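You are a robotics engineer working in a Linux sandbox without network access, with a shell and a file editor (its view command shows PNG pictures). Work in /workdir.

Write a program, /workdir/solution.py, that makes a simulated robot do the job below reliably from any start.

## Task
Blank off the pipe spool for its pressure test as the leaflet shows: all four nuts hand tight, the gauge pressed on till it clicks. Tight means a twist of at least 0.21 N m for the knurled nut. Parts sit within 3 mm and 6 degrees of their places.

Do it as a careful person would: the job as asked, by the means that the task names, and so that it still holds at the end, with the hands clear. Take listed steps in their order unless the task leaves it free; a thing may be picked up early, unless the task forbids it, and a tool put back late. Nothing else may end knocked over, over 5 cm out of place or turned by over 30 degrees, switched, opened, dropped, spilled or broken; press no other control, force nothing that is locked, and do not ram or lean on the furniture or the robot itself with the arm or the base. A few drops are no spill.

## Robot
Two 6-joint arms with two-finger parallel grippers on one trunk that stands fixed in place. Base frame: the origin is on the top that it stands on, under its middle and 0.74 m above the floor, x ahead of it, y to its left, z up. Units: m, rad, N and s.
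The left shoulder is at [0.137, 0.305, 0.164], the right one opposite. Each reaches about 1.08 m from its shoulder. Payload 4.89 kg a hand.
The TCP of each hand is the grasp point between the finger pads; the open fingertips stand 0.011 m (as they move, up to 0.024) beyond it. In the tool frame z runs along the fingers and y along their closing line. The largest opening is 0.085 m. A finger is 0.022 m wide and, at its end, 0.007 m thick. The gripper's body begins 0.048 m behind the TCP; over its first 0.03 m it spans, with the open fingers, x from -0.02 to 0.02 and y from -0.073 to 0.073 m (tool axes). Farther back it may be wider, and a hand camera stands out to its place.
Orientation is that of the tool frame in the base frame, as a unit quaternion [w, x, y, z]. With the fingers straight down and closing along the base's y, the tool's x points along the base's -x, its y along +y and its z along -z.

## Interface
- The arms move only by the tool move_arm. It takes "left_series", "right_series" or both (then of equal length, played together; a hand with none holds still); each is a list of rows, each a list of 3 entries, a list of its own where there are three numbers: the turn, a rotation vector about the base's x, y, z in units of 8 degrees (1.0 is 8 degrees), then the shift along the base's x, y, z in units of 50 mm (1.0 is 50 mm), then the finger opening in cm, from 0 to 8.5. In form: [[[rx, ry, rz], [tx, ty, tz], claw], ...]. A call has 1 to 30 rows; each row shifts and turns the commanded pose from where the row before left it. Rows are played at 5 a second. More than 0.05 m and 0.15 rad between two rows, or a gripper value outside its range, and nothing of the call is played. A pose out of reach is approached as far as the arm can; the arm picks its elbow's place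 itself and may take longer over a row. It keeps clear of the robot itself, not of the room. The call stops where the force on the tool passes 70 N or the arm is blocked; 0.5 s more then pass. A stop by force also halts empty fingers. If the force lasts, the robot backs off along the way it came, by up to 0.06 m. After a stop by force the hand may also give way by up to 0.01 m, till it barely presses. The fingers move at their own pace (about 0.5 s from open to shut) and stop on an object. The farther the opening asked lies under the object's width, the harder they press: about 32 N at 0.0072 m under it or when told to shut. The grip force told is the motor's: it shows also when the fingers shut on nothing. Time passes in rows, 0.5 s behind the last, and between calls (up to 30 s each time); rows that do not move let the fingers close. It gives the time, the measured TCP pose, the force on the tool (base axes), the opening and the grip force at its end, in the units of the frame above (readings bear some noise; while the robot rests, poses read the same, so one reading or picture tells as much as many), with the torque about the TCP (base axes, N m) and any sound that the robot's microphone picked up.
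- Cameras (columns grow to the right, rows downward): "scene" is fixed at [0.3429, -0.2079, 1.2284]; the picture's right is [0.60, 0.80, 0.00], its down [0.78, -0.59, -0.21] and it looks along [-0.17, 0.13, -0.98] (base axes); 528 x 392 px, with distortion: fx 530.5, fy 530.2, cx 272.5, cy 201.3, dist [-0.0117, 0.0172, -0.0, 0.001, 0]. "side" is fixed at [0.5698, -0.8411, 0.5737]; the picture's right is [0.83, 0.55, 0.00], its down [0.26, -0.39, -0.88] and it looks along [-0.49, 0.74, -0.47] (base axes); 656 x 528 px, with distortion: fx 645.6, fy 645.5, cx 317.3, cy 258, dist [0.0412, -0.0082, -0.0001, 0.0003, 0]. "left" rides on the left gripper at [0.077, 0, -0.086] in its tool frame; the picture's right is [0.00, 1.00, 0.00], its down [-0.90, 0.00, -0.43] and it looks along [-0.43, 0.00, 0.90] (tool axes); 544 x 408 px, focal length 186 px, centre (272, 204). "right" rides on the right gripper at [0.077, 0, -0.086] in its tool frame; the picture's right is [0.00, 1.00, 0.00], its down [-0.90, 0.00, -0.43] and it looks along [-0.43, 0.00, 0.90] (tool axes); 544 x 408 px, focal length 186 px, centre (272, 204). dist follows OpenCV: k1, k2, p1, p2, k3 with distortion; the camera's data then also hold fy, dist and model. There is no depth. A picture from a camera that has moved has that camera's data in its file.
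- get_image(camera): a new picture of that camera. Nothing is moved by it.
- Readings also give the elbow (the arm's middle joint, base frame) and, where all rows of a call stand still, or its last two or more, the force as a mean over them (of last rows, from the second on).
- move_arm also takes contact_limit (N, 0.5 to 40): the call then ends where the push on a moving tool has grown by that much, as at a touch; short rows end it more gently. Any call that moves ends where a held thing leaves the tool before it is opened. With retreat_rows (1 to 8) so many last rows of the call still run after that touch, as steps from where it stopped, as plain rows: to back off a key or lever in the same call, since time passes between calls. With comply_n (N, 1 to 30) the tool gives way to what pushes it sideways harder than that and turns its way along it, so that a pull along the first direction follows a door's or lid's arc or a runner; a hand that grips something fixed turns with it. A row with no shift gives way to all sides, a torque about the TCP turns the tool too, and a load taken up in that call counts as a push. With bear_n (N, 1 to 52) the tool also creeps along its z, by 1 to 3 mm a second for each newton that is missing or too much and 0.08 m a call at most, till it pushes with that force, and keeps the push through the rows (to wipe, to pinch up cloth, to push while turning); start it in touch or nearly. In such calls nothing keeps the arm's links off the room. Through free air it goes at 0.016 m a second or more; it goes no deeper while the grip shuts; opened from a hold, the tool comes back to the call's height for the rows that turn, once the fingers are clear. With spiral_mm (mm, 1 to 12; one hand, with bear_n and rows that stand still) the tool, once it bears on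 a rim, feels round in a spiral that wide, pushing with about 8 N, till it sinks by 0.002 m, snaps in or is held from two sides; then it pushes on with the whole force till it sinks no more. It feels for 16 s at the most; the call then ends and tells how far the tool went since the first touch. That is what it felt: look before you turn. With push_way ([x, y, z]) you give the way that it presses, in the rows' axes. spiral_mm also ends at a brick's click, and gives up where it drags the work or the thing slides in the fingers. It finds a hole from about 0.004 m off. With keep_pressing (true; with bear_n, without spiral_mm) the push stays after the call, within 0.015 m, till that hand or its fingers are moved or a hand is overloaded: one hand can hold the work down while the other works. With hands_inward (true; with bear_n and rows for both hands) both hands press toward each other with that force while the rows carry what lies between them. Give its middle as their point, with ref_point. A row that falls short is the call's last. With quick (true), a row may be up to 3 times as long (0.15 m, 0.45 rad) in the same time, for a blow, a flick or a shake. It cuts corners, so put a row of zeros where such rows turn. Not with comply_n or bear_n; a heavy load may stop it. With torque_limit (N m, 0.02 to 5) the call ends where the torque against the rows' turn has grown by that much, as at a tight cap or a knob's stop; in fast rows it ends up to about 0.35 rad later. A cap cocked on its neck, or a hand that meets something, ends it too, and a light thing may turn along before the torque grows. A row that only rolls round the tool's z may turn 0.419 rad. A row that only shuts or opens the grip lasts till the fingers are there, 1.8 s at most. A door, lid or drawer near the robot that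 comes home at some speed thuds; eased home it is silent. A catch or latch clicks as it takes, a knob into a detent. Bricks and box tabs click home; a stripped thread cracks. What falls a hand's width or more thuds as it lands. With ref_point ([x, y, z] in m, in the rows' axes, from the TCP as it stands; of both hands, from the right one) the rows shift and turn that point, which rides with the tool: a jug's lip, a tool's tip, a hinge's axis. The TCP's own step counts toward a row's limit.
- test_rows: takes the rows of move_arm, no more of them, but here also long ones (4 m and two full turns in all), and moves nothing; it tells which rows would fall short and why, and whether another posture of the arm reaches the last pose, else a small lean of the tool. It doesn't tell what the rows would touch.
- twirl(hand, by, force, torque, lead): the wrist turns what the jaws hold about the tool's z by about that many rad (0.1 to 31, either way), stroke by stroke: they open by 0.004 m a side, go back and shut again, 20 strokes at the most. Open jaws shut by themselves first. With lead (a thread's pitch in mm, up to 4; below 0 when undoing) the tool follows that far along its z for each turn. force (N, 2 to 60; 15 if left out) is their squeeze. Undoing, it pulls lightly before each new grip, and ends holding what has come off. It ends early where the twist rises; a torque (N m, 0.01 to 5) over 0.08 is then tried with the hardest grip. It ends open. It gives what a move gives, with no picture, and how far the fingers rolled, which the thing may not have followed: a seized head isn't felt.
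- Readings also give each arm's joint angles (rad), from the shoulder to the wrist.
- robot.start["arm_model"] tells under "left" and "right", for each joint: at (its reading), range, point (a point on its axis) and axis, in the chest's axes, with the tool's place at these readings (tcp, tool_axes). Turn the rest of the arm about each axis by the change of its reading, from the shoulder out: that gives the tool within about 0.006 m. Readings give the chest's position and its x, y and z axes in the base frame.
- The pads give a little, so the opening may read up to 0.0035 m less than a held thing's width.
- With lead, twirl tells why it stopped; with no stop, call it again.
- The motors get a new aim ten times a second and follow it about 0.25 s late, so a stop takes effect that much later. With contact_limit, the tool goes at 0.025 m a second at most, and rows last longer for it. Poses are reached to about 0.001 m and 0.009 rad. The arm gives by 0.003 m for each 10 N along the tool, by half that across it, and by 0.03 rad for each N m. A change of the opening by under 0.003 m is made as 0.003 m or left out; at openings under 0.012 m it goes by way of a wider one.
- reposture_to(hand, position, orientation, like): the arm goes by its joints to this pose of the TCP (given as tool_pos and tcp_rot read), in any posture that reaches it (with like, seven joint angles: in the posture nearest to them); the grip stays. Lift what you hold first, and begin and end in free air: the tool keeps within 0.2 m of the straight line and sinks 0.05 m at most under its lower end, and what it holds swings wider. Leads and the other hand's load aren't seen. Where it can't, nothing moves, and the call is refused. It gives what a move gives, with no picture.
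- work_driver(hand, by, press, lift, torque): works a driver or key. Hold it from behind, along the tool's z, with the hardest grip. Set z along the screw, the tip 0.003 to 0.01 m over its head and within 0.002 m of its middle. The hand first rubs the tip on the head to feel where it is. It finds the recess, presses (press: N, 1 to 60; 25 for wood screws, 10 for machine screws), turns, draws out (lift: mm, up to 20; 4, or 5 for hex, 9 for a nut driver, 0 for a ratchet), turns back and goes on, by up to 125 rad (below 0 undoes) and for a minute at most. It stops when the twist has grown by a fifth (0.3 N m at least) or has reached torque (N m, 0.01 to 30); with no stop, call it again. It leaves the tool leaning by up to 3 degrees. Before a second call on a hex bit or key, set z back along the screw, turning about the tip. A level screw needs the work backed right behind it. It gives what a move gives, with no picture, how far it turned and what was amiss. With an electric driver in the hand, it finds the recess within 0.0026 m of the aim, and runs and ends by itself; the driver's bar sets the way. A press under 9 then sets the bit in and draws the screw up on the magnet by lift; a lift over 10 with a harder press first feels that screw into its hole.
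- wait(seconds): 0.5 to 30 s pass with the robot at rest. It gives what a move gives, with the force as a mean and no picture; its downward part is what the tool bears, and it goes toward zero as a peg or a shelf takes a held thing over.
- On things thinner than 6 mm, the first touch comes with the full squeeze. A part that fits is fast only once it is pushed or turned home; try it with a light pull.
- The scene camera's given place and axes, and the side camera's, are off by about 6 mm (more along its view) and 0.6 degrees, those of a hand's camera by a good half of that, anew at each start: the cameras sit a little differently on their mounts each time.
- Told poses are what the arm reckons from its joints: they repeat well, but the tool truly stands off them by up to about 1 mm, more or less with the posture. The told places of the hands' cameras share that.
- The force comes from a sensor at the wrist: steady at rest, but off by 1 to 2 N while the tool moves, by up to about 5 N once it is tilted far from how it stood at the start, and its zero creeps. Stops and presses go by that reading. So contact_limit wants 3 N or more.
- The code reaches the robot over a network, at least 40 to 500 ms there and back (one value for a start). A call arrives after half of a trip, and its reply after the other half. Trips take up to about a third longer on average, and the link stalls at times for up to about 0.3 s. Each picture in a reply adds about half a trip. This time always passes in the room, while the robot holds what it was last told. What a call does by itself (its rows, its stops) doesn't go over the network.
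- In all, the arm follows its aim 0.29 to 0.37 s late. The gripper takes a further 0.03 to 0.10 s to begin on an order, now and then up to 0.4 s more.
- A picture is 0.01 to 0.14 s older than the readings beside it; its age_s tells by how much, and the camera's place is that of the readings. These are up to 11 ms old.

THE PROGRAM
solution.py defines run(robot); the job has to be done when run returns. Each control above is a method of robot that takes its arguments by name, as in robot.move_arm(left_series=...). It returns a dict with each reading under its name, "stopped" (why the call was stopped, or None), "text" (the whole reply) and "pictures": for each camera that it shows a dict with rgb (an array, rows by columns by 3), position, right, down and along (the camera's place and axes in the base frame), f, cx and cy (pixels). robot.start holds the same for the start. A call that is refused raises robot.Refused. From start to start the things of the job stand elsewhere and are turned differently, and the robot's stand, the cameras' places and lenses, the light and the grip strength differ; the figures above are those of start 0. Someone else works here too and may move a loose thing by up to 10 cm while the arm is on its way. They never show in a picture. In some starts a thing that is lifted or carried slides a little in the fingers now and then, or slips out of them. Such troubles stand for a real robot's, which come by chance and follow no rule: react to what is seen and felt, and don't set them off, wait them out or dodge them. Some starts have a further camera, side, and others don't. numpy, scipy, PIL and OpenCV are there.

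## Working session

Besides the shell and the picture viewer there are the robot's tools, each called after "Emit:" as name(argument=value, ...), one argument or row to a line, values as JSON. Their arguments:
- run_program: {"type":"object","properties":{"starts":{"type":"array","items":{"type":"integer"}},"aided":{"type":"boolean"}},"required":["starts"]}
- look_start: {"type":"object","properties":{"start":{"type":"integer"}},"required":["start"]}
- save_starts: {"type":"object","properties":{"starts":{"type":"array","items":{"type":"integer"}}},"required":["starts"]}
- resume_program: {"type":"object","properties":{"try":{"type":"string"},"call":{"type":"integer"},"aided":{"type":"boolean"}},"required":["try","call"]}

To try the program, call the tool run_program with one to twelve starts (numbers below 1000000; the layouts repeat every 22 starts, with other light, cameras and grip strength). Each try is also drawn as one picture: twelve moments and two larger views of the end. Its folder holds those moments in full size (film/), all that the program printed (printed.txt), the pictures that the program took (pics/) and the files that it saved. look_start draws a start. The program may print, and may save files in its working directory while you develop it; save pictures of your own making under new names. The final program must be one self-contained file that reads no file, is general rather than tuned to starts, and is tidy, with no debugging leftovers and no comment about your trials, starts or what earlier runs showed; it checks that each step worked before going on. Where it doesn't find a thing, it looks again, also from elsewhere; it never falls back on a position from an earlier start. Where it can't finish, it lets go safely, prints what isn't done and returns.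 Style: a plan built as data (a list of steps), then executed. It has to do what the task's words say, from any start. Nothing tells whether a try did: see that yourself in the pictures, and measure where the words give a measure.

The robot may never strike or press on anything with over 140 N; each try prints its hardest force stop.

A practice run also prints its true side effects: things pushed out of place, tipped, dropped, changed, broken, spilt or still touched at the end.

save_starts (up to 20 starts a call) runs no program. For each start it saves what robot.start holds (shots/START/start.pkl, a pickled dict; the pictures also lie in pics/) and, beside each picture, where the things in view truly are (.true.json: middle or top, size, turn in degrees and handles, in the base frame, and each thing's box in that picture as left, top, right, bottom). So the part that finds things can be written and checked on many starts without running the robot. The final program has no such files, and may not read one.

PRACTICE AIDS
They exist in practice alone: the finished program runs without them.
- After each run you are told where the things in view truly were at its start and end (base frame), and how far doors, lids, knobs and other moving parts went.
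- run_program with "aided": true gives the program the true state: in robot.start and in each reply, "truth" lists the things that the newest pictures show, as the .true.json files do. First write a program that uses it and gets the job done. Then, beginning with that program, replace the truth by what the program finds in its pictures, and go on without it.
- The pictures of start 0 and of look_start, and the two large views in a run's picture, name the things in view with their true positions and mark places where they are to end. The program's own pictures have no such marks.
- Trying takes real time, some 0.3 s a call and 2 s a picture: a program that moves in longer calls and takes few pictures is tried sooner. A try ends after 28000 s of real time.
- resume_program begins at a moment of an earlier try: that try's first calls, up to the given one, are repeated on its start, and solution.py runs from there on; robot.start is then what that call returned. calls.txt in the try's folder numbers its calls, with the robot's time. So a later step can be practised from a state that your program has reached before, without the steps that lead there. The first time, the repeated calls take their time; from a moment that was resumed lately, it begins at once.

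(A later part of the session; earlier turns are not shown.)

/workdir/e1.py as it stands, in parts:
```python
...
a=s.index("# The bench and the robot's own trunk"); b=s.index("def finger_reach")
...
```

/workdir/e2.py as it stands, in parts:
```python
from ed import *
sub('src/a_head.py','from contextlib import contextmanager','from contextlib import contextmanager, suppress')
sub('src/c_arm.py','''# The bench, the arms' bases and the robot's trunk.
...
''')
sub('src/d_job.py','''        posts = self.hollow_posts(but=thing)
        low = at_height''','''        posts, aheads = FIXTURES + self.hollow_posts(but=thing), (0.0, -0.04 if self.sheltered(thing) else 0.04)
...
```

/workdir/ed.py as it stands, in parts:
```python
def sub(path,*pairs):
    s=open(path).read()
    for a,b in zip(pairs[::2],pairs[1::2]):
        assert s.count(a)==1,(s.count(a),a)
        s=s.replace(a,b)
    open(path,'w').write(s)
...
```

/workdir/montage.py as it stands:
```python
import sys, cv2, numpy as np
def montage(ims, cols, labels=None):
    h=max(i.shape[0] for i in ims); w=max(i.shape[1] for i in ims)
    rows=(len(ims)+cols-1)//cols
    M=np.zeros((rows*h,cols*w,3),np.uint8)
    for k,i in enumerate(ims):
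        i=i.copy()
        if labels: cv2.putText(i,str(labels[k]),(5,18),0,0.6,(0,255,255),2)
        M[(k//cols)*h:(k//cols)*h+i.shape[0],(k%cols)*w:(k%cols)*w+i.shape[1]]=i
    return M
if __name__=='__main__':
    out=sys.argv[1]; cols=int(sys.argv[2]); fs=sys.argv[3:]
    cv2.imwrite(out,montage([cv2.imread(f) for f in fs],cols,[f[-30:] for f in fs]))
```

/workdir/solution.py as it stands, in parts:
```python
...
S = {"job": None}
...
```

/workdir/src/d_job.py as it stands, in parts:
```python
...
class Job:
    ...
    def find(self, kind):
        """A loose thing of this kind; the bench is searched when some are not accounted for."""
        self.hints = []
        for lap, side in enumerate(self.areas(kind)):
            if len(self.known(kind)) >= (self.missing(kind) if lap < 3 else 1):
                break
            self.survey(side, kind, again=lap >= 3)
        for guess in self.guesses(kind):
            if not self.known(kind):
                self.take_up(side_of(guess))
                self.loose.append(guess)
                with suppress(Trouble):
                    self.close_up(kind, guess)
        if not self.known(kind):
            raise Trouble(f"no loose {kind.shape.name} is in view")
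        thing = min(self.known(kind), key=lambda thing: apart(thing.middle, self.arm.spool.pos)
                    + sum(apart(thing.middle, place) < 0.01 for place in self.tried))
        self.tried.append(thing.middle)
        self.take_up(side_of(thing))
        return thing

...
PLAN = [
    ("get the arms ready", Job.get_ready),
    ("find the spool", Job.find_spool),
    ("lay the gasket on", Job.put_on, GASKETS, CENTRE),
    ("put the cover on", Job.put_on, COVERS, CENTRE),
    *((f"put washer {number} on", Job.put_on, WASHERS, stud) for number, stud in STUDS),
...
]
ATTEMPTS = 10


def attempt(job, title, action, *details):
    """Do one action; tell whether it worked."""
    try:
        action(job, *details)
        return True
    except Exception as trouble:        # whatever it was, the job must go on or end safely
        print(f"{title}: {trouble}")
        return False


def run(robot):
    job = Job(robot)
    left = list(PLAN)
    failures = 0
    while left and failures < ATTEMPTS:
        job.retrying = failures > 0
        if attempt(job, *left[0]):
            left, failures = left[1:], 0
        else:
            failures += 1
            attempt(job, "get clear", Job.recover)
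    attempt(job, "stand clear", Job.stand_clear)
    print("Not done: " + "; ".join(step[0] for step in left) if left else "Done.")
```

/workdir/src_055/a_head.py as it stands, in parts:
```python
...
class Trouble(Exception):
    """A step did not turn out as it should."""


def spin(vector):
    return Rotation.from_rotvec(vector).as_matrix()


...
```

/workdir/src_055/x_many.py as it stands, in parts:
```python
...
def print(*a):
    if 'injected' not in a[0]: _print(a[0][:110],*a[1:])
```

```bash
cd /workdir; python - <<'E'
from ed import sub
sub('src/a_head.py','''    """A step did not turn out as it should."""
''','''    """A step did not turn out as it should."""


class NotFound(Trouble):
    """A search of the whole bench has not shown the part."""
''')
sub('src/d_job.py','''            raise Trouble(f"no loose {kind.shape.name} is in view")
''','''            raise NotFound(f"no loose {kind.shape.name} is in view")
''','''ATTEMPTS = 10
''','''ATTEMPTS = 12                           # at one step; a vain search of the whole bench counts as three
''','''    """Do one action; tell whether it worked."""
    try:
        action(job, *details)
        return True
''','''    """Do one action; tell what went wrong, if anything did."""
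    try:
        action(job, *details)
        return None
''','''        print(f"{title}: {trouble}")
        return False
''','''        print(f"{title}: {trouble}")
        return trouble
''','''        if attempt(job, *left[0]):
            left, failures = left[1:], 0
        else:
            failures += 1
''','''        trouble = attempt(job, *left[0])
        if trouble is None:
            left, failures = left[1:], 0
        else:
            failures += 3 if isinstance(trouble, NotFound) else 1
''')
E
./mk.sh; awk 'length>120' solution.py | wc -l; grep -c truth solution.py; tail -32 solution.py; python - <<'E'
import solution as S
class J:
    def __init__(s,r): pass
    recover=stand_clear=lambda s:None
S.Job=J
def lost(j): raise S.NotFound('gone')
S.PLAN[:]=[('a',lambda j:None),('b',lost)]; S.run(None)
S.PLAN[:]=[('a',lambda j:None)]; S.run(None)
E
rm -rf src_060; cp -r src src_060
```

```text
1707 ../solution.py
0
0
    *((f"tighten nut {number}", Job.tighten, stud) for number, stud in STUDS),
    ("see which way the gauge is to face", Job.face_spool),
    ("set the gauge on", Job.put_on, GAUGES, CENTRE),
    ("press the gauge home", Job.press_home),
]
ATTEMPTS = 12                           # at one step; a vain search of the whole bench counts as three


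def attempt(job, title, action, *details):
    """Do one action; tell what went wrong, if anything did."""
    try:
        action(job, *details)
        return None
    except Exception as trouble:        # whatever it was, the job must go on or end safely
        print(f"{title}: {trouble}")
        return trouble


def run(robot):
    job = Job(robot)
    left = list(PLAN)
    failures = 0
    while left and failures < ATTEMPTS:
        job.retrying = failures > 0
        trouble = attempt(job, *left[0])
        if trouble is None:
            left, failures = left[1:], 0
        else:
            failures += 3 if isinstance(trouble, NotFound) else 1
            attempt(job, "get clear", Job.recover)
    attempt(job, "stand clear", Job.stand_clear)
    print("Not done: " + "; ".join(step[0] for step in left) if left else "Done.")
b: gone
b: gone
b: gone
b: gone
Not done: b
Done.
```

Emit:
run_program(
  starts=[400,401,402,403,404,405,406,407,408,409,410,411],
)

```text
start 400: the program ran to its end; ended at 1418 s after 905 calls; force stops 0; side effects: none; picture: runs/060_start400/film.png
truly, at the start (base frame, m): fibre gasket middle [0.089, -0.293, 0.018], turned 93.0 degrees; test cover middle [0.237, -0.358, 0.023], turned 82.0 degrees; thick washer middle [0.227, 0.087, 0.021], turned 90.0 degrees; thick washer middle [0.227, 0.149, 0.021], turned 90.0 degrees; thick washer middle [0.197, 0.208, 0.011], turned 98.0 degrees; thick washer middle [0.227, 0.273, 0.021], turned 90.0 degrees; knurled nut middle [0.165, 0.101, 0.02], turned 94.0 degrees; knurled nut middle [0.159, 0.15, 0.02], turned 83.0 degrees; knurled nut middle [0.107, 0.237, 0.02], turned 93.0 degrees; knurled nut middle [0.18, 0.269, 0.02], turned 87.0 degrees; pressure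 gauge middle [0.101, 0.15, 0.059], turned 90.0 degrees
truly, at the end (base frame, m): fibre gasket middle [0.15, -0.08, 0.083], turned 0.0 degrees; test cover middle [0.217, -0.423, 0.023], turned 82.0 degrees; thick washer middle [0.227, 0.087, 0.021], turned 90.0 degrees; thick washer middle [0.227, 0.149, 0.021], turned 90.0 degrees; thick washer middle [0.197, 0.208, 0.011], turned 98.0 degrees; thick washer middle [0.227, 0.273, 0.021], turned 90.0 degrees; knurled nut middle [0.165, 0.101, 0.02], turned 94.0 degrees; knurled nut middle [0.159, 0.15, 0.02], turned 83.0 degrees; knurled nut middle [0.107, 0.237, 0.02], turned 93.0 degrees; knurled nut middle [0.18, 0.269, 0.02], turned 87.0 degrees; pressure gauge middle [0.101, 0.15, 0.059], turned 90.0 degrees
lay the gasket on: the left arm was held up: stopped in row 8 (left hand): the held thing left the tool; the commanded pose is now the measured one
put the cover on: there is no room for the hand
put the cover on: there is no room for the hand
put the cover on: no loose cover is in view
put the cover on: no loose cover is in view
put the cover on: no loose cover is in view
put the cover on: no loose cover is in view
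Not done: put the cover on; put washer 1 on; put washer 2 on; put washer 3 on; put washer 4 on; put nut 1 on; run nut 1 down; put nut 2 on; run nut 2 down; put nut 3 on; run nut 3 down; put nut 4 on; run nut 4 down; tighten nut 1; tighten nut 2; tighten nut 3; tighten nut 4; see which way the gauge is to face; set the gauge on; press the gauge home

start 401: the program ran to its end; ended at 1040 s after 654 calls; force stops 0; side effects: none; picture: runs/060_start401/film.png
truly, at the start (base frame, m): fibre gasket middle [0.219, 0.296, 0.018], turned -91.0 degrees; test cover middle [0.024, 0.289, 0.023], turned -95.0 degrees; thick washer middle [0.073, -0.087, 0.021], turned -90.0 degrees; thick washer middle [0.073, -0.149, 0.021], turned -90.0 degrees; thick washer middle [0.073, -0.211, 0.021], turned -90.0 degrees; thick washer middle [0.073, -0.273, 0.021], turned -90.0 degrees; knurled nut middle [0.132, -0.094, 0.02], turned -88.0 degrees; knurled nut middle [0.153, -0.161, 0.02], turned -85.0 degrees; knurled nut middle [0.147, -0.223, 0.02], turned -78.0 degrees; knurled nut middle [0.133, -0.273, 0.02], turned -90.0 degrees; pressure gauge middle [0.199, -0.15, 0.059], turned -90.0 degrees; leaflet middle [0.419, 0.118, 0.133], turned -87.0 degrees
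truly, at the end (base frame, m): fibre gasket middle [0.15, 0.079, 0.082], turned -94.0 degrees; test cover middle [0.15, 0.08, 0.107], turned -90.0 degrees; thick washer middle [0.185, 0.115, 0.098], turned -8.0 degrees; thick washer middle [0.114, 0.045, 0.098], turned 91.0 degrees; thick washer middle [0.116, 0.116, 0.098], turned 179.0 degrees; thick washer middle [0.185, 0.045, 0.098], turned -172.0 degrees; knurled nut middle [0.185, 0.115, 0.113], turned -72.0 degrees; knurled nut middle [0.115, 0.045, 0.113], turned -71.0 degrees; knurled nut middle [0.115, 0.115, 0.113], turned -59.0 degrees; knurled nut middle [0.185, 0.045, 0.113], turned -152.0 degrees; pressure gauge middle [0.15, 0.08, 0.165], turned -90.0 degrees; leaflet middle [0.419, 0.118, 0.133], turned -87.0 degrees
Done.

start 402: the program ran to its end; ended at 1400 s after 756 calls; force stops 0; side effects: none; picture: runs/060_start402/film.png
truly, at the start (base frame, m): fibre gasket middle [0.085, -0.29, 0.018], turned 90.0 degrees; test cover middle [0.273, -0.23, 0.023], turned 92.0 degrees; thick washer middle [0.227, 0.087, 0.021], turned 90.0 degrees; thick washer middle [0.227, 0.149, 0.021], turned 90.0 degrees; thick washer middle [0.227, 0.211, 0.021], turned 90.0 degrees; thick washer middle [0.183, 0.266, 0.011], turned 108.0 degrees; knurled nut middle [0.159, 0.096, 0.02], turned 104.0 degrees; knurled nut middle [0.155, 0.149, 0.02], turned 93.0 degrees; knurled nut middle [0.17, 0.213, 0.02], turned 72.0 degrees; knurled nut middle [0.114, 0.251, 0.02], turned 98.0 degrees; pressure gauge middle [0.101, 0.15, 0.059], turned 90.0 degrees
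truly, at the end (base frame, m): fibre gasket middle [0.15, -0.079, 0.082], turned 90.0 degrees; test cover middle [0.151, -0.08, 0.107], turned 89.0 degrees; thick washer middle [0.186, -0.045, 0.098], turned 29.0 degrees; thick washer middle [0.115, -0.115, 0.098], turned -167.0 degrees; thick washer middle [0.116, -0.045, 0.098], turned 23.0 degrees; thick washer middle [0.186, -0.115, 0.098], turned -164.0 degrees; knurled nut middle [0.185, -0.045, 0.113], turned 130.0 degrees; knurled nut middle [0.115, -0.115, 0.113], turned -60.0 degrees; knurled nut middle [0.115, -0.045, 0.113], turned -167.0 degrees; knurled nut middle [0.185, -0.115, 0.113], turned 74.0 degrees; pressure gauge middle [0.151, -0.08, 0.165], turned 91.0 degrees; leaflet middle [-0.216, -0.05, 0.133], turned 86.0 degrees
put nut 3 on: the nut does not go on
Done.

start 403: the program ran to its end; ended at 1315 s after 706 calls; force stops 0; side effects: none; picture: runs/060_start403/film.png
truly, at the start (base frame, m): fibre gasket middle [0.035, -0.297, 0.018], turned 93.0 degrees; test cover middle [0.205, -0.217, 0.023], turned 104.0 degrees; thick washer middle [0.177, 0.087, 0.021], turned 90.0 degrees; thick washer middle [0.177, 0.149, 0.021], turned 90.0 degrees; thick washer middle [0.152, 0.211, 0.011], turned 88.0 degrees; thick washer middle [0.177, 0.273, 0.021], turned 90.0 degrees; knurled nut middle [0.106, 0.103, 0.02], turned 91.0 degrees; knurled nut middle [0.127, 0.162, 0.02], turned 79.0 degrees; knurled nut middle [0.057, 0.228, 0.02], turned 90.0 degrees; knurled nut middle [0.129, 0.259, 0.02], turned 88.0 degrees; pressure gauge middle [0.051, 0.15, 0.059], turned 90.0 degrees
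truly, at the end (base frame, m): fibre gasket middle [0.099, -0.08, 0.082], turned 99.0 degrees; test cover middle [0.1, -0.081, 0.107], turned 90.0 degrees; thick washer middle [0.136, -0.045, 0.098], turned -16.0 degrees; thick washer middle [0.065, -0.116, 0.098], turned -45.0 degrees; thick washer middle [0.065, -0.045, 0.098], turned 20.0 degrees; thick washer middle [0.135, -0.116, 0.098], turned -146.0 degrees; knurled nut middle [0.135, -0.045, 0.113], turned 145.0 degrees; knurled nut middle [0.065, -0.115, 0.113], turned -54.0 degrees; knurled nut middle [0.065, -0.045, 0.113], turned -113.0 degrees; knurled nut middle [0.135, -0.115, 0.113], turned 95.0 degrees; pressure gauge middle [0.1, -0.081, 0.165], turned 90.0 degrees; leaflet middle [-0.18, -0.051, 0.133], turned 92.0 degrees
Done.

start 404: the program ran to its end; ended at 1112 s after 703 calls; force stops 0; side effects: none; picture: runs/060_start404/film.png
truly, at the start (base frame, m): fibre gasket middle [0.215, 0.29, 0.018], turned -90.0 degrees; test cover middle [0.018, 0.237, 0.023], turned -107.0 degrees; thick washer middle [0.073, -0.087, 0.021], turned -90.0 degrees; thick washer middle [0.122, -0.204, 0.011], turned -98.0 degrees; thick washer middle [0.073, -0.211, 0.021], turned -90.0 degrees; thick washer middle [0.073, -0.273, 0.021], turned -90.0 degrees; knurled nut middle [0.144, -0.089, 0.02], turned -94.0 degrees; knurled nut middle [0.152, -0.155, 0.02], turned -78.0 degrees; knurled nut middle [0.19, -0.234, 0.02], turned -106.0 degrees; knurled nut middle [0.123, -0.264, 0.02], turned -94.0 degrees; pressure gauge middle [0.199, -0.15, 0.059], turned -90.0 degrees; leaflet middle [0.451, 0.074, 0.133], turned -109.0 degrees
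truly, at the end (base frame, m): fibre gasket middle [0.15, 0.078, 0.082], turned -90.0 degrees; test cover middle [0.15, 0.081, 0.107], turned -90.0 degrees; thick washer middle [0.185, 0.115, 0.098], turned 54.0 degrees; thick washer middle [0.115, 0.045, 0.098], turned -91.0 degrees; thick washer middle [0.115, 0.116, 0.098], turned 174.0 degrees; thick washer middle [0.185, 0.045, 0.098], turned -69.0 degrees; knurled nut middle [0.185, 0.115, 0.113], turned -70.0 degrees; knurled nut middle [0.115, 0.045, 0.113], turned -45.0 degrees; knurled nut middle [0.115, 0.115, 0.113], turned 117.0 degrees; knurled nut middle [0.185, 0.045, 0.113], turned -20.0 degrees; pressure gauge middle [0.15, 0.081, 0.165], turned -91.0 degrees; leaflet middle [0.451, 0.074, 0.133], turned -109.0 degrees
put washer 4 on: the left arm was held up: stopped in row 8 (left hand): the held thing left the tool; the commanded pose is now the measured one
Done.

start 405: the program ran to its end; ended at 1247 s after 770 calls; force stops 0; side effects: none; picture: runs/060_start405/film.png
truly, at the start (base frame, m): fibre gasket middle [0.214, 0.278, 0.018], turned -93.0 degrees; test cover middle [0.036, 0.236, 0.023], turned -62.0 degrees; thick washer middle [0.073, -0.087, 0.021], turned -90.0 degrees; thick washer middle [0.073, -0.149, 0.021], turned -90.0 degrees; thick washer middle [0.073, -0.211, 0.021], turned -90.0 degrees; thick washer middle [0.073, -0.273, 0.021], turned -90.0 degrees; knurled nut middle [0.136, -0.09, 0.02], turned -91.0 degrees; knurled nut middle [0.131, -0.146, 0.02], turned -107.0 degrees; knurled nut middle [0.126, -0.222, 0.02], turned -93.0 degrees; knurled nut middle [0.175, -0.23, 0.02], turned -104.0 degrees; pressure gauge middle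 [0.199, -0.15, 0.059], turned -90.0 degrees; leaflet middle [0.372, -0.058, 0.133], turned -89.0 degrees
truly, at the end (base frame, m): fibre gasket middle [0.15, 0.079, 0.082], turned -94.0 degrees; test cover middle [0.15, 0.08, 0.107], turned -90.0 degrees; thick washer middle [0.115, 0.044, 0.098], turned 95.0 degrees; thick washer middle [0.115, 0.115, 0.098], turned -98.0 degrees; thick washer middle [0.186, 0.044, 0.098], turned 142.0 degrees; knurled nut middle [0.185, 0.115, 0.113], turned -141.0 degrees; knurled nut middle [0.115, 0.045, 0.113], turned -82.0 degrees; knurled nut middle [0.115, 0.115, 0.113], turned -18.0 degrees; knurled nut middle [0.185, 0.045, 0.113], turned -95.0 degrees; pressure gauge middle [0.15, 0.08, 0.165], turned -89.0 degrees; leaflet middle [0.372, -0.058, 0.133], turned -89.0 degrees
put nut 1 on: the nut is not where it was
put nut 3 on: the left arm was held up: stopped in row 5 (left hand): the held thing left the tool; the commanded pose is now the measured one
put nut 3 on: the left arm was held up: stopped in row 5 (left hand): the held thing left the tool; the commanded pose is now the measured one
Done.

start 406: the program ran to its end; ended at 1165 s after 685 calls; force stops 0; side effects: none; picture: runs/060_start406/film.png
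truly, at the start (base frame, m): fibre gasket middle [0.214, 0.285, 0.018], turned -89.0 degrees; test cover middle [0.039, 0.236, 0.023], turned -79.0 degrees; thick washer middle [0.073, -0.087, 0.021], turned -90.0 degrees; thick washer middle [0.073, -0.149, 0.021], turned -90.0 degrees; thick washer middle [0.108, -0.22, 0.011], turned -99.0 degrees; thick washer middle [0.073, -0.273, 0.021], turned -90.0 degrees; knurled nut middle [0.147, -0.098, 0.02], turned -83.0 degrees; knurled nut middle [0.137, -0.155, 0.02], turned -88.0 degrees; knurled nut middle [0.172, -0.22, 0.02], turned -116.0 degrees; knurled nut middle [0.123, -0.274, 0.02], turned -92.0 degrees; pressure gauge middle [0.199, -0.15, 0.059], turned -90.0 degrees; leaflet middle [0.457, 0.157, 0.133], turned -88.0 degrees
truly, at the end (base frame, m): fibre gasket middle [0.15, 0.079, 0.082], turned -90.0 degrees; test cover middle [0.15, 0.08, 0.107], turned -90.0 degrees; thick washer middle [0.186, 0.115, 0.098], turned 54.0 degrees; thick washer middle [0.114, 0.044, 0.098], turned 94.0 degrees; thick washer middle [0.114, 0.115, 0.098], turned -108.0 degrees; thick washer middle [0.185, 0.044, 0.098], turned -166.0 degrees; knurled nut middle [0.185, 0.115, 0.113], turned -179.0 degrees; knurled nut middle [0.115, 0.045, 0.113], turned -54.0 degrees; knurled nut middle [0.115, 0.115, 0.113], turned 127.0 degrees; knurled nut middle [0.185, 0.045, 0.113], turned 168.0 degrees; pressure gauge middle [0.15, 0.08, 0.165], turned -90.0 degrees; leaflet middle [0.457, 0.157, 0.133], turned -88.0 degrees
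Done.

start 407: the program ran to its end; ended at 1141 s after 655 calls; force stops 0; side effects: none; picture: runs/060_start407/film.png
truly, at the start (base frame, m): fibre gasket middle [0.218, 0.288, 0.018], turned -85.0 degrees; test cover middle [0.051, 0.218, 0.023], turned -81.0 degrees; thick washer middle [0.073, -0.087, 0.021], turned -90.0 degrees; thick washer middle [0.073, -0.149, 0.021], turned -90.0 degrees; thick washer middle [0.073, -0.211, 0.021], turned -90.0 degrees; thick washer middle [0.073, -0.273, 0.021], turned -90.0 degrees; knurled nut middle [0.126, -0.091, 0.02], turned -84.0 degrees; knurled nut middle [0.128, -0.164, 0.02], turned -94.0 degrees; knurled nut middle [0.164, -0.222, 0.02], turned -67.0 degrees; knurled nut middle [0.133, -0.273, 0.02], turned -90.0 degrees; pressure gauge middle [0.199, -0.15, 0.059], turned -90.0 degrees; leaflet middle [0.395, 0.149, 0.133], turned -89.0 degrees
truly, at the end (base frame, m): fibre gasket middle [0.15, 0.079, 0.082], turned -86.0 degrees; test cover middle [0.15, 0.08, 0.107], turned -90.0 degrees; thick washer middle [0.185, 0.116, 0.098], turned -16.0 degrees; thick washer middle [0.115, 0.045, 0.098], turned 178.0 degrees; thick washer middle [0.115, 0.115, 0.098], turned 173.0 degrees; thick washer middle [0.185, 0.045, 0.098], turned -172.0 degrees; knurled nut middle [0.185, 0.115, 0.113], turned -83.0 degrees; knurled nut middle [0.115, 0.045, 0.113], turned -67.0 degrees; knurled nut middle [0.115, 0.115, 0.113], turned 133.0 degrees; knurled nut middle [0.185, 0.045, 0.113], turned -11.0 degrees; pressure gauge middle [0.15, 0.08, 0.165], turned -89.0 degrees; leaflet middle [0.395, 0.149, 0.133], turned -89.0 degrees
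Done.

start 408: the program ran to its end; ended at 1111 s after 656 calls; force stops 0; side effects: none; picture: runs/060_start408/film.png
truly, at the start (base frame, m): fibre gasket middle [0.22, 0.286, 0.018], turned -89.0 degrees; test cover middle [0.016, 0.265, 0.023], turned -125.0 degrees; thick washer middle [0.073, -0.087, 0.021], turned -90.0 degrees; thick washer middle [0.073, -0.149, 0.021], turned -90.0 degrees; thick washer middle [0.073, -0.211, 0.021], turned -90.0 degrees; thick washer middle [0.073, -0.273, 0.021], turned -90.0 degrees; knurled nut middle [0.12, -0.087, 0.02], turned -88.0 degrees; knurled nut middle [0.125, -0.145, 0.02], turned -104.0 degrees; knurled nut middle [0.152, -0.2, 0.02], turned -75.0 degrees; knurled nut middle [0.192, -0.256, 0.02], turned -83.0 degrees; pressure gauge middle [0.199, -0.15, 0.059], turned -90.0 degrees; leaflet middle [0.475, 0.161, 0.133], turned -106.0 degrees
truly, at the end (base frame, m): fibre gasket middle [0.15, 0.079, 0.082], turned -90.0 degrees; test cover middle [0.151, 0.081, 0.107], turned -90.0 degrees; thick washer middle [0.186, 0.115, 0.098], turned -24.0 degrees; thick washer middle [0.115, 0.045, 0.098], turned 102.0 degrees; thick washer middle [0.115, 0.115, 0.098], turned 173.0 degrees; thick washer middle [0.186, 0.045, 0.098], turned 134.0 degrees; knurled nut middle [0.185, 0.115, 0.113], turned -154.0 degrees; knurled nut middle [0.115, 0.045, 0.113], turned -45.0 degrees; knurled nut middle [0.115, 0.115, 0.113], turned -172.0 degrees; knurled nut middle [0.185, 0.045, 0.113], turned -90.0 degrees; pressure gauge middle [0.151, 0.081, 0.165], turned -89.0 degrees; leaflet middle [0.475, 0.161, 0.133], turned -106.0 degrees
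Done.

start 409: the program ran to its end; ended at 1090 s after 659 calls; force stops 0; side effects: none; picture: runs/060_start409/film.png
truly, at the start (base frame, m): fibre gasket middle [0.22, 0.293, 0.018], turned -92.0 degrees; test cover middle [0.001, 0.221, 0.023], turned -108.0 degrees; thick washer middle [0.073, -0.087, 0.021], turned -90.0 degrees; thick washer middle [0.073, -0.149, 0.021], turned -90.0 degrees; thick washer middle [0.074, -0.212, 0.021], turned -87.0 degrees; thick washer middle [0.073, -0.273, 0.021], turned -90.0 degrees; knurled nut middle [0.13, -0.089, 0.02], turned -95.0 degrees; knurled nut middle [0.141, -0.164, 0.02], turned -95.0 degrees; knurled nut middle [0.186, -0.242, 0.02], turned -73.0 degrees; knurled nut middle [0.133, -0.24, 0.02], turned -88.0 degrees; pressure gauge middle [0.199, -0.15, 0.059], turned -90.0 degrees; leaflet middle [0.432, 0.193, 0.133], turned -93.0 degrees
truly, at the end (base frame, m): fibre gasket middle [0.15, 0.08, 0.082], turned -92.0 degrees; test cover middle [0.15, 0.08, 0.107], turned -91.0 degrees; thick washer middle [0.185, 0.116, 0.098], turned -8.0 degrees; thick washer middle [0.115, 0.044, 0.098], turned 94.0 degrees; thick washer middle [0.115, 0.115, 0.098], turned -170.0 degrees; thick washer middle [0.185, 0.045, 0.098], turned 165.0 degrees; knurled nut middle [0.185, 0.115, 0.113], turned -77.0 degrees; knurled nut middle [0.115, 0.045, 0.113], turned -73.0 degrees; knurled nut middle [0.185, 0.045, 0.113], turned -165.0 degrees; knurled nut middle [0.115, 0.115, 0.113], turned 34.0 degrees; pressure gauge middle [0.15, 0.08, 0.165], turned -90.0 degrees; leaflet middle [0.432, 0.193, 0.133], turned -93.0 degrees
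Done.

start 410: the program ran to its end; ended at 1452 s after 737 calls; force stops 0; side effects: none; picture: runs/060_start410/film.png
truly, at the start (base frame, m): fibre gasket middle [0.085, -0.29, 0.018], turned 90.0 degrees; test cover middle [0.279, -0.276, 0.023], turned 71.0 degrees; thick washer middle [0.206, 0.092, 0.016], turned 80.0 degrees; thick washer middle [0.227, 0.149, 0.021], turned 90.0 degrees; thick washer middle [0.227, 0.211, 0.021], turned 90.0 degrees; thick washer middle [0.206, 0.267, 0.016], turned 103.0 degrees; knurled nut middle [0.147, 0.101, 0.02], turned 96.0 degrees; knurled nut middle [0.18, 0.165, 0.02], turned 94.0 degrees; knurled nut middle [0.116, 0.255, 0.02], turned 74.0 degrees; knurled nut middle [0.169, 0.215, 0.02], turned 98.0 degrees; pressure gauge middle [0.101, 0.15, 0.059], turned 90.0 degrees
truly, at the end (base frame, m): fibre gasket middle [0.15, -0.079, 0.082], turned 89.0 degrees; test cover middle [0.15, -0.08, 0.107], turned 90.0 degrees; thick washer middle [0.185, -0.045, 0.098], turned -57.0 degrees; thick washer middle [0.114, -0.115, 0.098], turned -1.0 degrees; thick washer middle [0.114, -0.045, 0.098], turned 66.0 degrees; thick washer middle [0.185, -0.116, 0.098], turned 56.0 degrees; knurled nut middle [0.185, -0.045, 0.113], turned 148.0 degrees; knurled nut middle [0.115, -0.115, 0.113], turned -23.0 degrees; knurled nut middle [0.185, -0.115, 0.113], turned 153.0 degrees; knurled nut middle [0.115, -0.045, 0.113], turned -144.0 degrees; pressure gauge middle [0.15, -0.08, 0.165], turned 89.0 degrees; leaflet middle [-0.186, -0.067, 0.133], turned 98.0 degrees
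put nut 2 on: the nut does not go on
Done.

start 411: the program ran to its end; ended at 1213 s after 678 calls; force stops 0; side effects: none; picture: runs/060_start411/film.png
truly, at the start (base frame, m): fibre gasket middle [0.216, 0.299, 0.018], turned -93.0 degrees; test cover middle [0.034, 0.252, 0.023], turned -117.0 degrees; thick washer middle [0.073, -0.087, 0.021], turned -90.0 degrees; thick washer middle [0.073, -0.149, 0.021], turned -90.0 degrees; thick washer middle [0.073, -0.211, 0.021], turned -90.0 degrees; thick washer middle [0.073, -0.273, 0.021], turned -90.0 degrees; knurled nut middle [0.135, -0.094, 0.02], turned -84.0 degrees; knurled nut middle [0.123, -0.146, 0.02], turned -86.0 degrees; knurled nut middle [0.133, -0.202, 0.02], turned -65.0 degrees; knurled nut middle [0.132, -0.264, 0.02], turned -78.0 degrees; pressure gauge middle [0.199, -0.15, 0.059], turned -90.0 degrees; leaflet middle [0.39, -0.047, 0.133], turned -91.0 degrees
truly, at the end (base frame, m): fibre gasket middle [0.15, 0.078, 0.082], turned -92.0 degrees; test cover middle [0.15, 0.08, 0.107], turned -90.0 degrees; thick washer middle [0.186, 0.115, 0.098], turned -8.0 degrees; thick washer middle [0.115, 0.045, 0.098], turned 103.0 degrees; thick washer middle [0.115, 0.115, 0.098], turned 179.0 degrees; thick washer middle [0.186, 0.045, 0.098], turned -172.0 degrees; knurled nut middle [0.185, 0.115, 0.113], turned -154.0 degrees; knurled nut middle [0.115, 0.045, 0.113], turned 165.0 degrees; knurled nut middle [0.115, 0.115, 0.113], turned -173.0 degrees; knurled nut middle [0.185, 0.045, 0.113], turned -133.0 degrees; pressure gauge middle [0.15, 0.08, 0.165], turned -88.0 degrees; leaflet middle [0.39, -0.047, 0.133], turned -91.0 degrees
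Done.
```

```bash
cd /workdir; python - <<'E'
import cv2,glob,itertools
from montage import montage
L=[l.split() for l in open('runs/060_start400/calls.txt')]
print(' '.join(f"{k[:1]}{len(g)}@{g[0][0]}" if len(g)>4 else k[:1]*len(g) for k,g in ((k,list(g)) for k,g in itertools.groupby(L[:420],lambda l:l[-1]))))
fs=sorted(glob.glob('runs/060_start400/pics/*.png'),key=lambda f:int(f.split('/')[-1].split('_')[0]))[4:]
print([f.split('/')[-1][:-4] for f in fs[:45]])
sel=fs[20:32]
cv2.imwrite('v/a.png',montage([cv2.resize(cv2.imread(f),None,fx=.75,fy=.75) for f in sel],4,[f.split('/')[-1] for f in sel]))
E
```

```text
m6@1 tt m g tt m g tt m g tt m g tt m g tt m g tt m g tt m g tt m g tt mm g tt m g t mmmm t mmm tt m g tt m g tt mm g tt m g tt m g tt m g tt mm g t mmmm t m tt m g mmmm tt m g t64@110 mm tt m g tt m g tt mm g tt m g t64@193 mm tt m g tt m g tt mm g tt m g tt m g tt m g tt m6@286 tt m g tt m g tt m g tt m g tt m g tt m g tt m g tt m g tt m6@326 tt m g tt m g tt m g tt m g tt m6@350 tt m g tt m g tt m6@366 t49@372
['013_left', '019_left', '023_left', '028_left', '032_left', '037_left', '041_left', '047_left', '053_left', '059_left', '064_left', '079_left', '084_left', '089_left', '094_left', '099_left', '104_left', '110_left', '122_left', '131_left', '203_left', '207_left', '213_left', '217_left', '289_left', '293_left', '299_left', '303_left', '308_left', '312_left', '326_right', '331_right', '335_right', '339_right', '343_right', '347_right', '352_right', '356_right', '370_left', '375_left', '379_left', '383_left', '397_right', '401_right', '481_left']
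```

View /workdir/v/a.png

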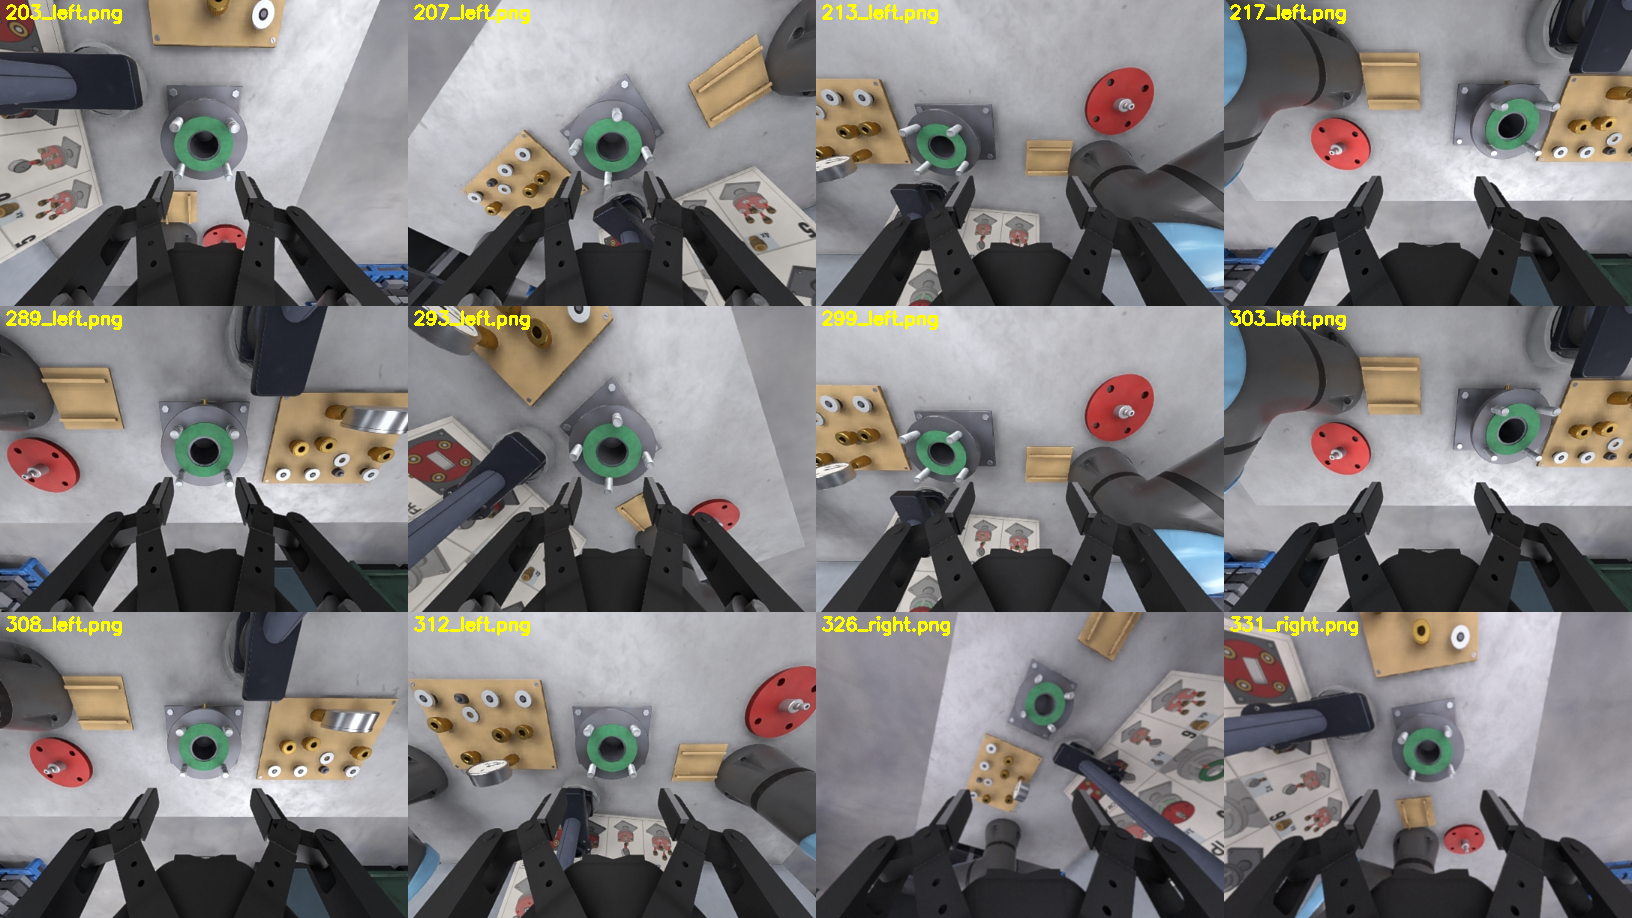

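```bash
cd /workdir; cmp solution.py runs/060_start411/solution.py && echo "same as the tested file"; grep -n -i "open(\|pickle\|truth\|debug\|trial\|start [0-9]\|todo" solution.py; grep -n "print(" solution.py; awk 'length>120' solution.py | wc -l; python -m pyflakes solution.py 2>&1 | head -5
```

```text
same as the tested file
1690:        print(f"{title}: {trouble}")
1707:    print("Not done: " + "; ".join(step[0] for step in left) if left else "Done.")
0
python3.13: No module named pyflakes
```

View /workdir/runs/060_start405/film.png

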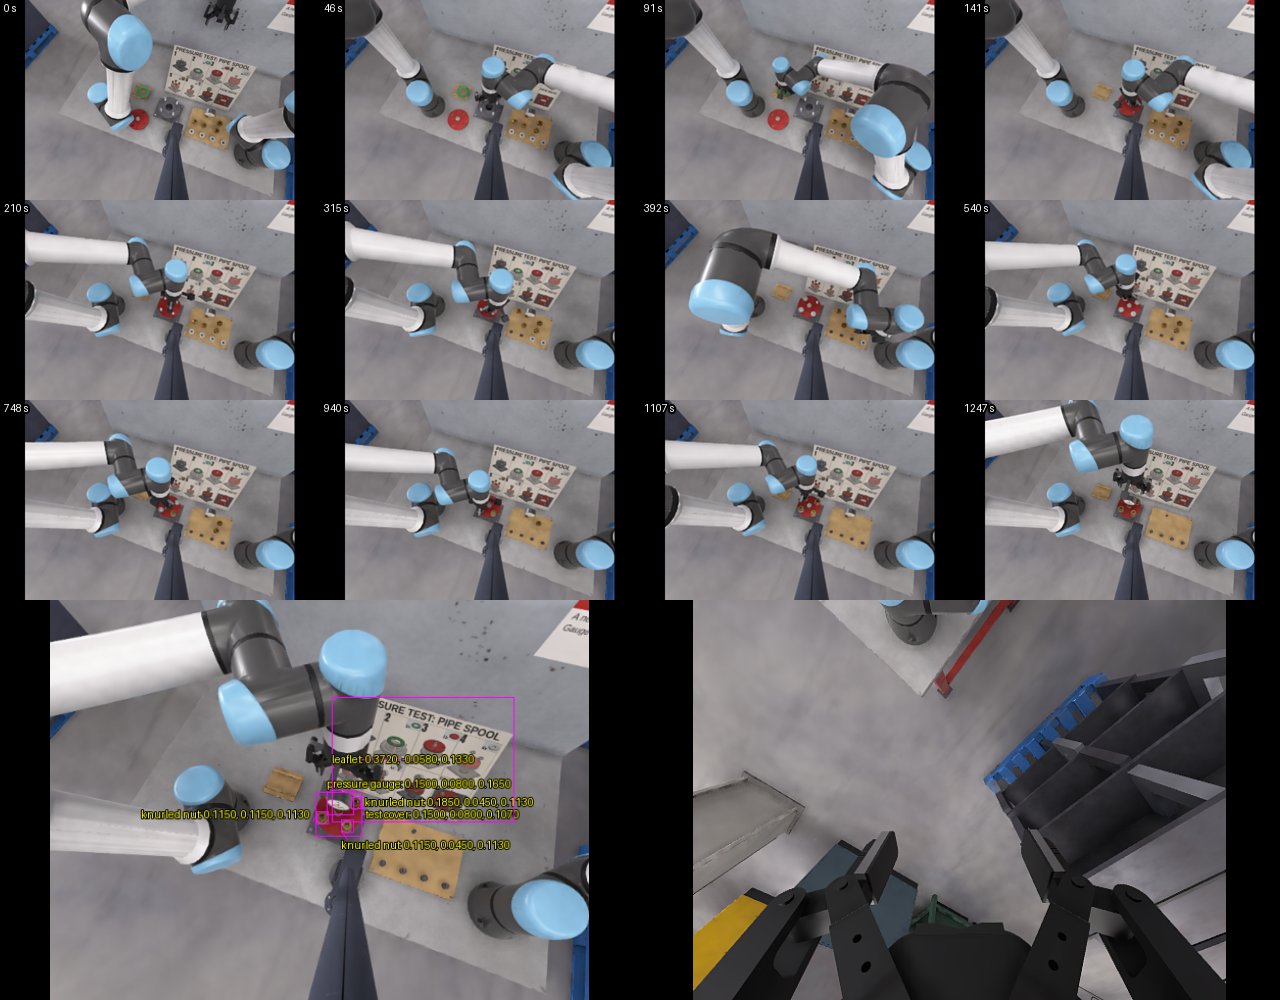

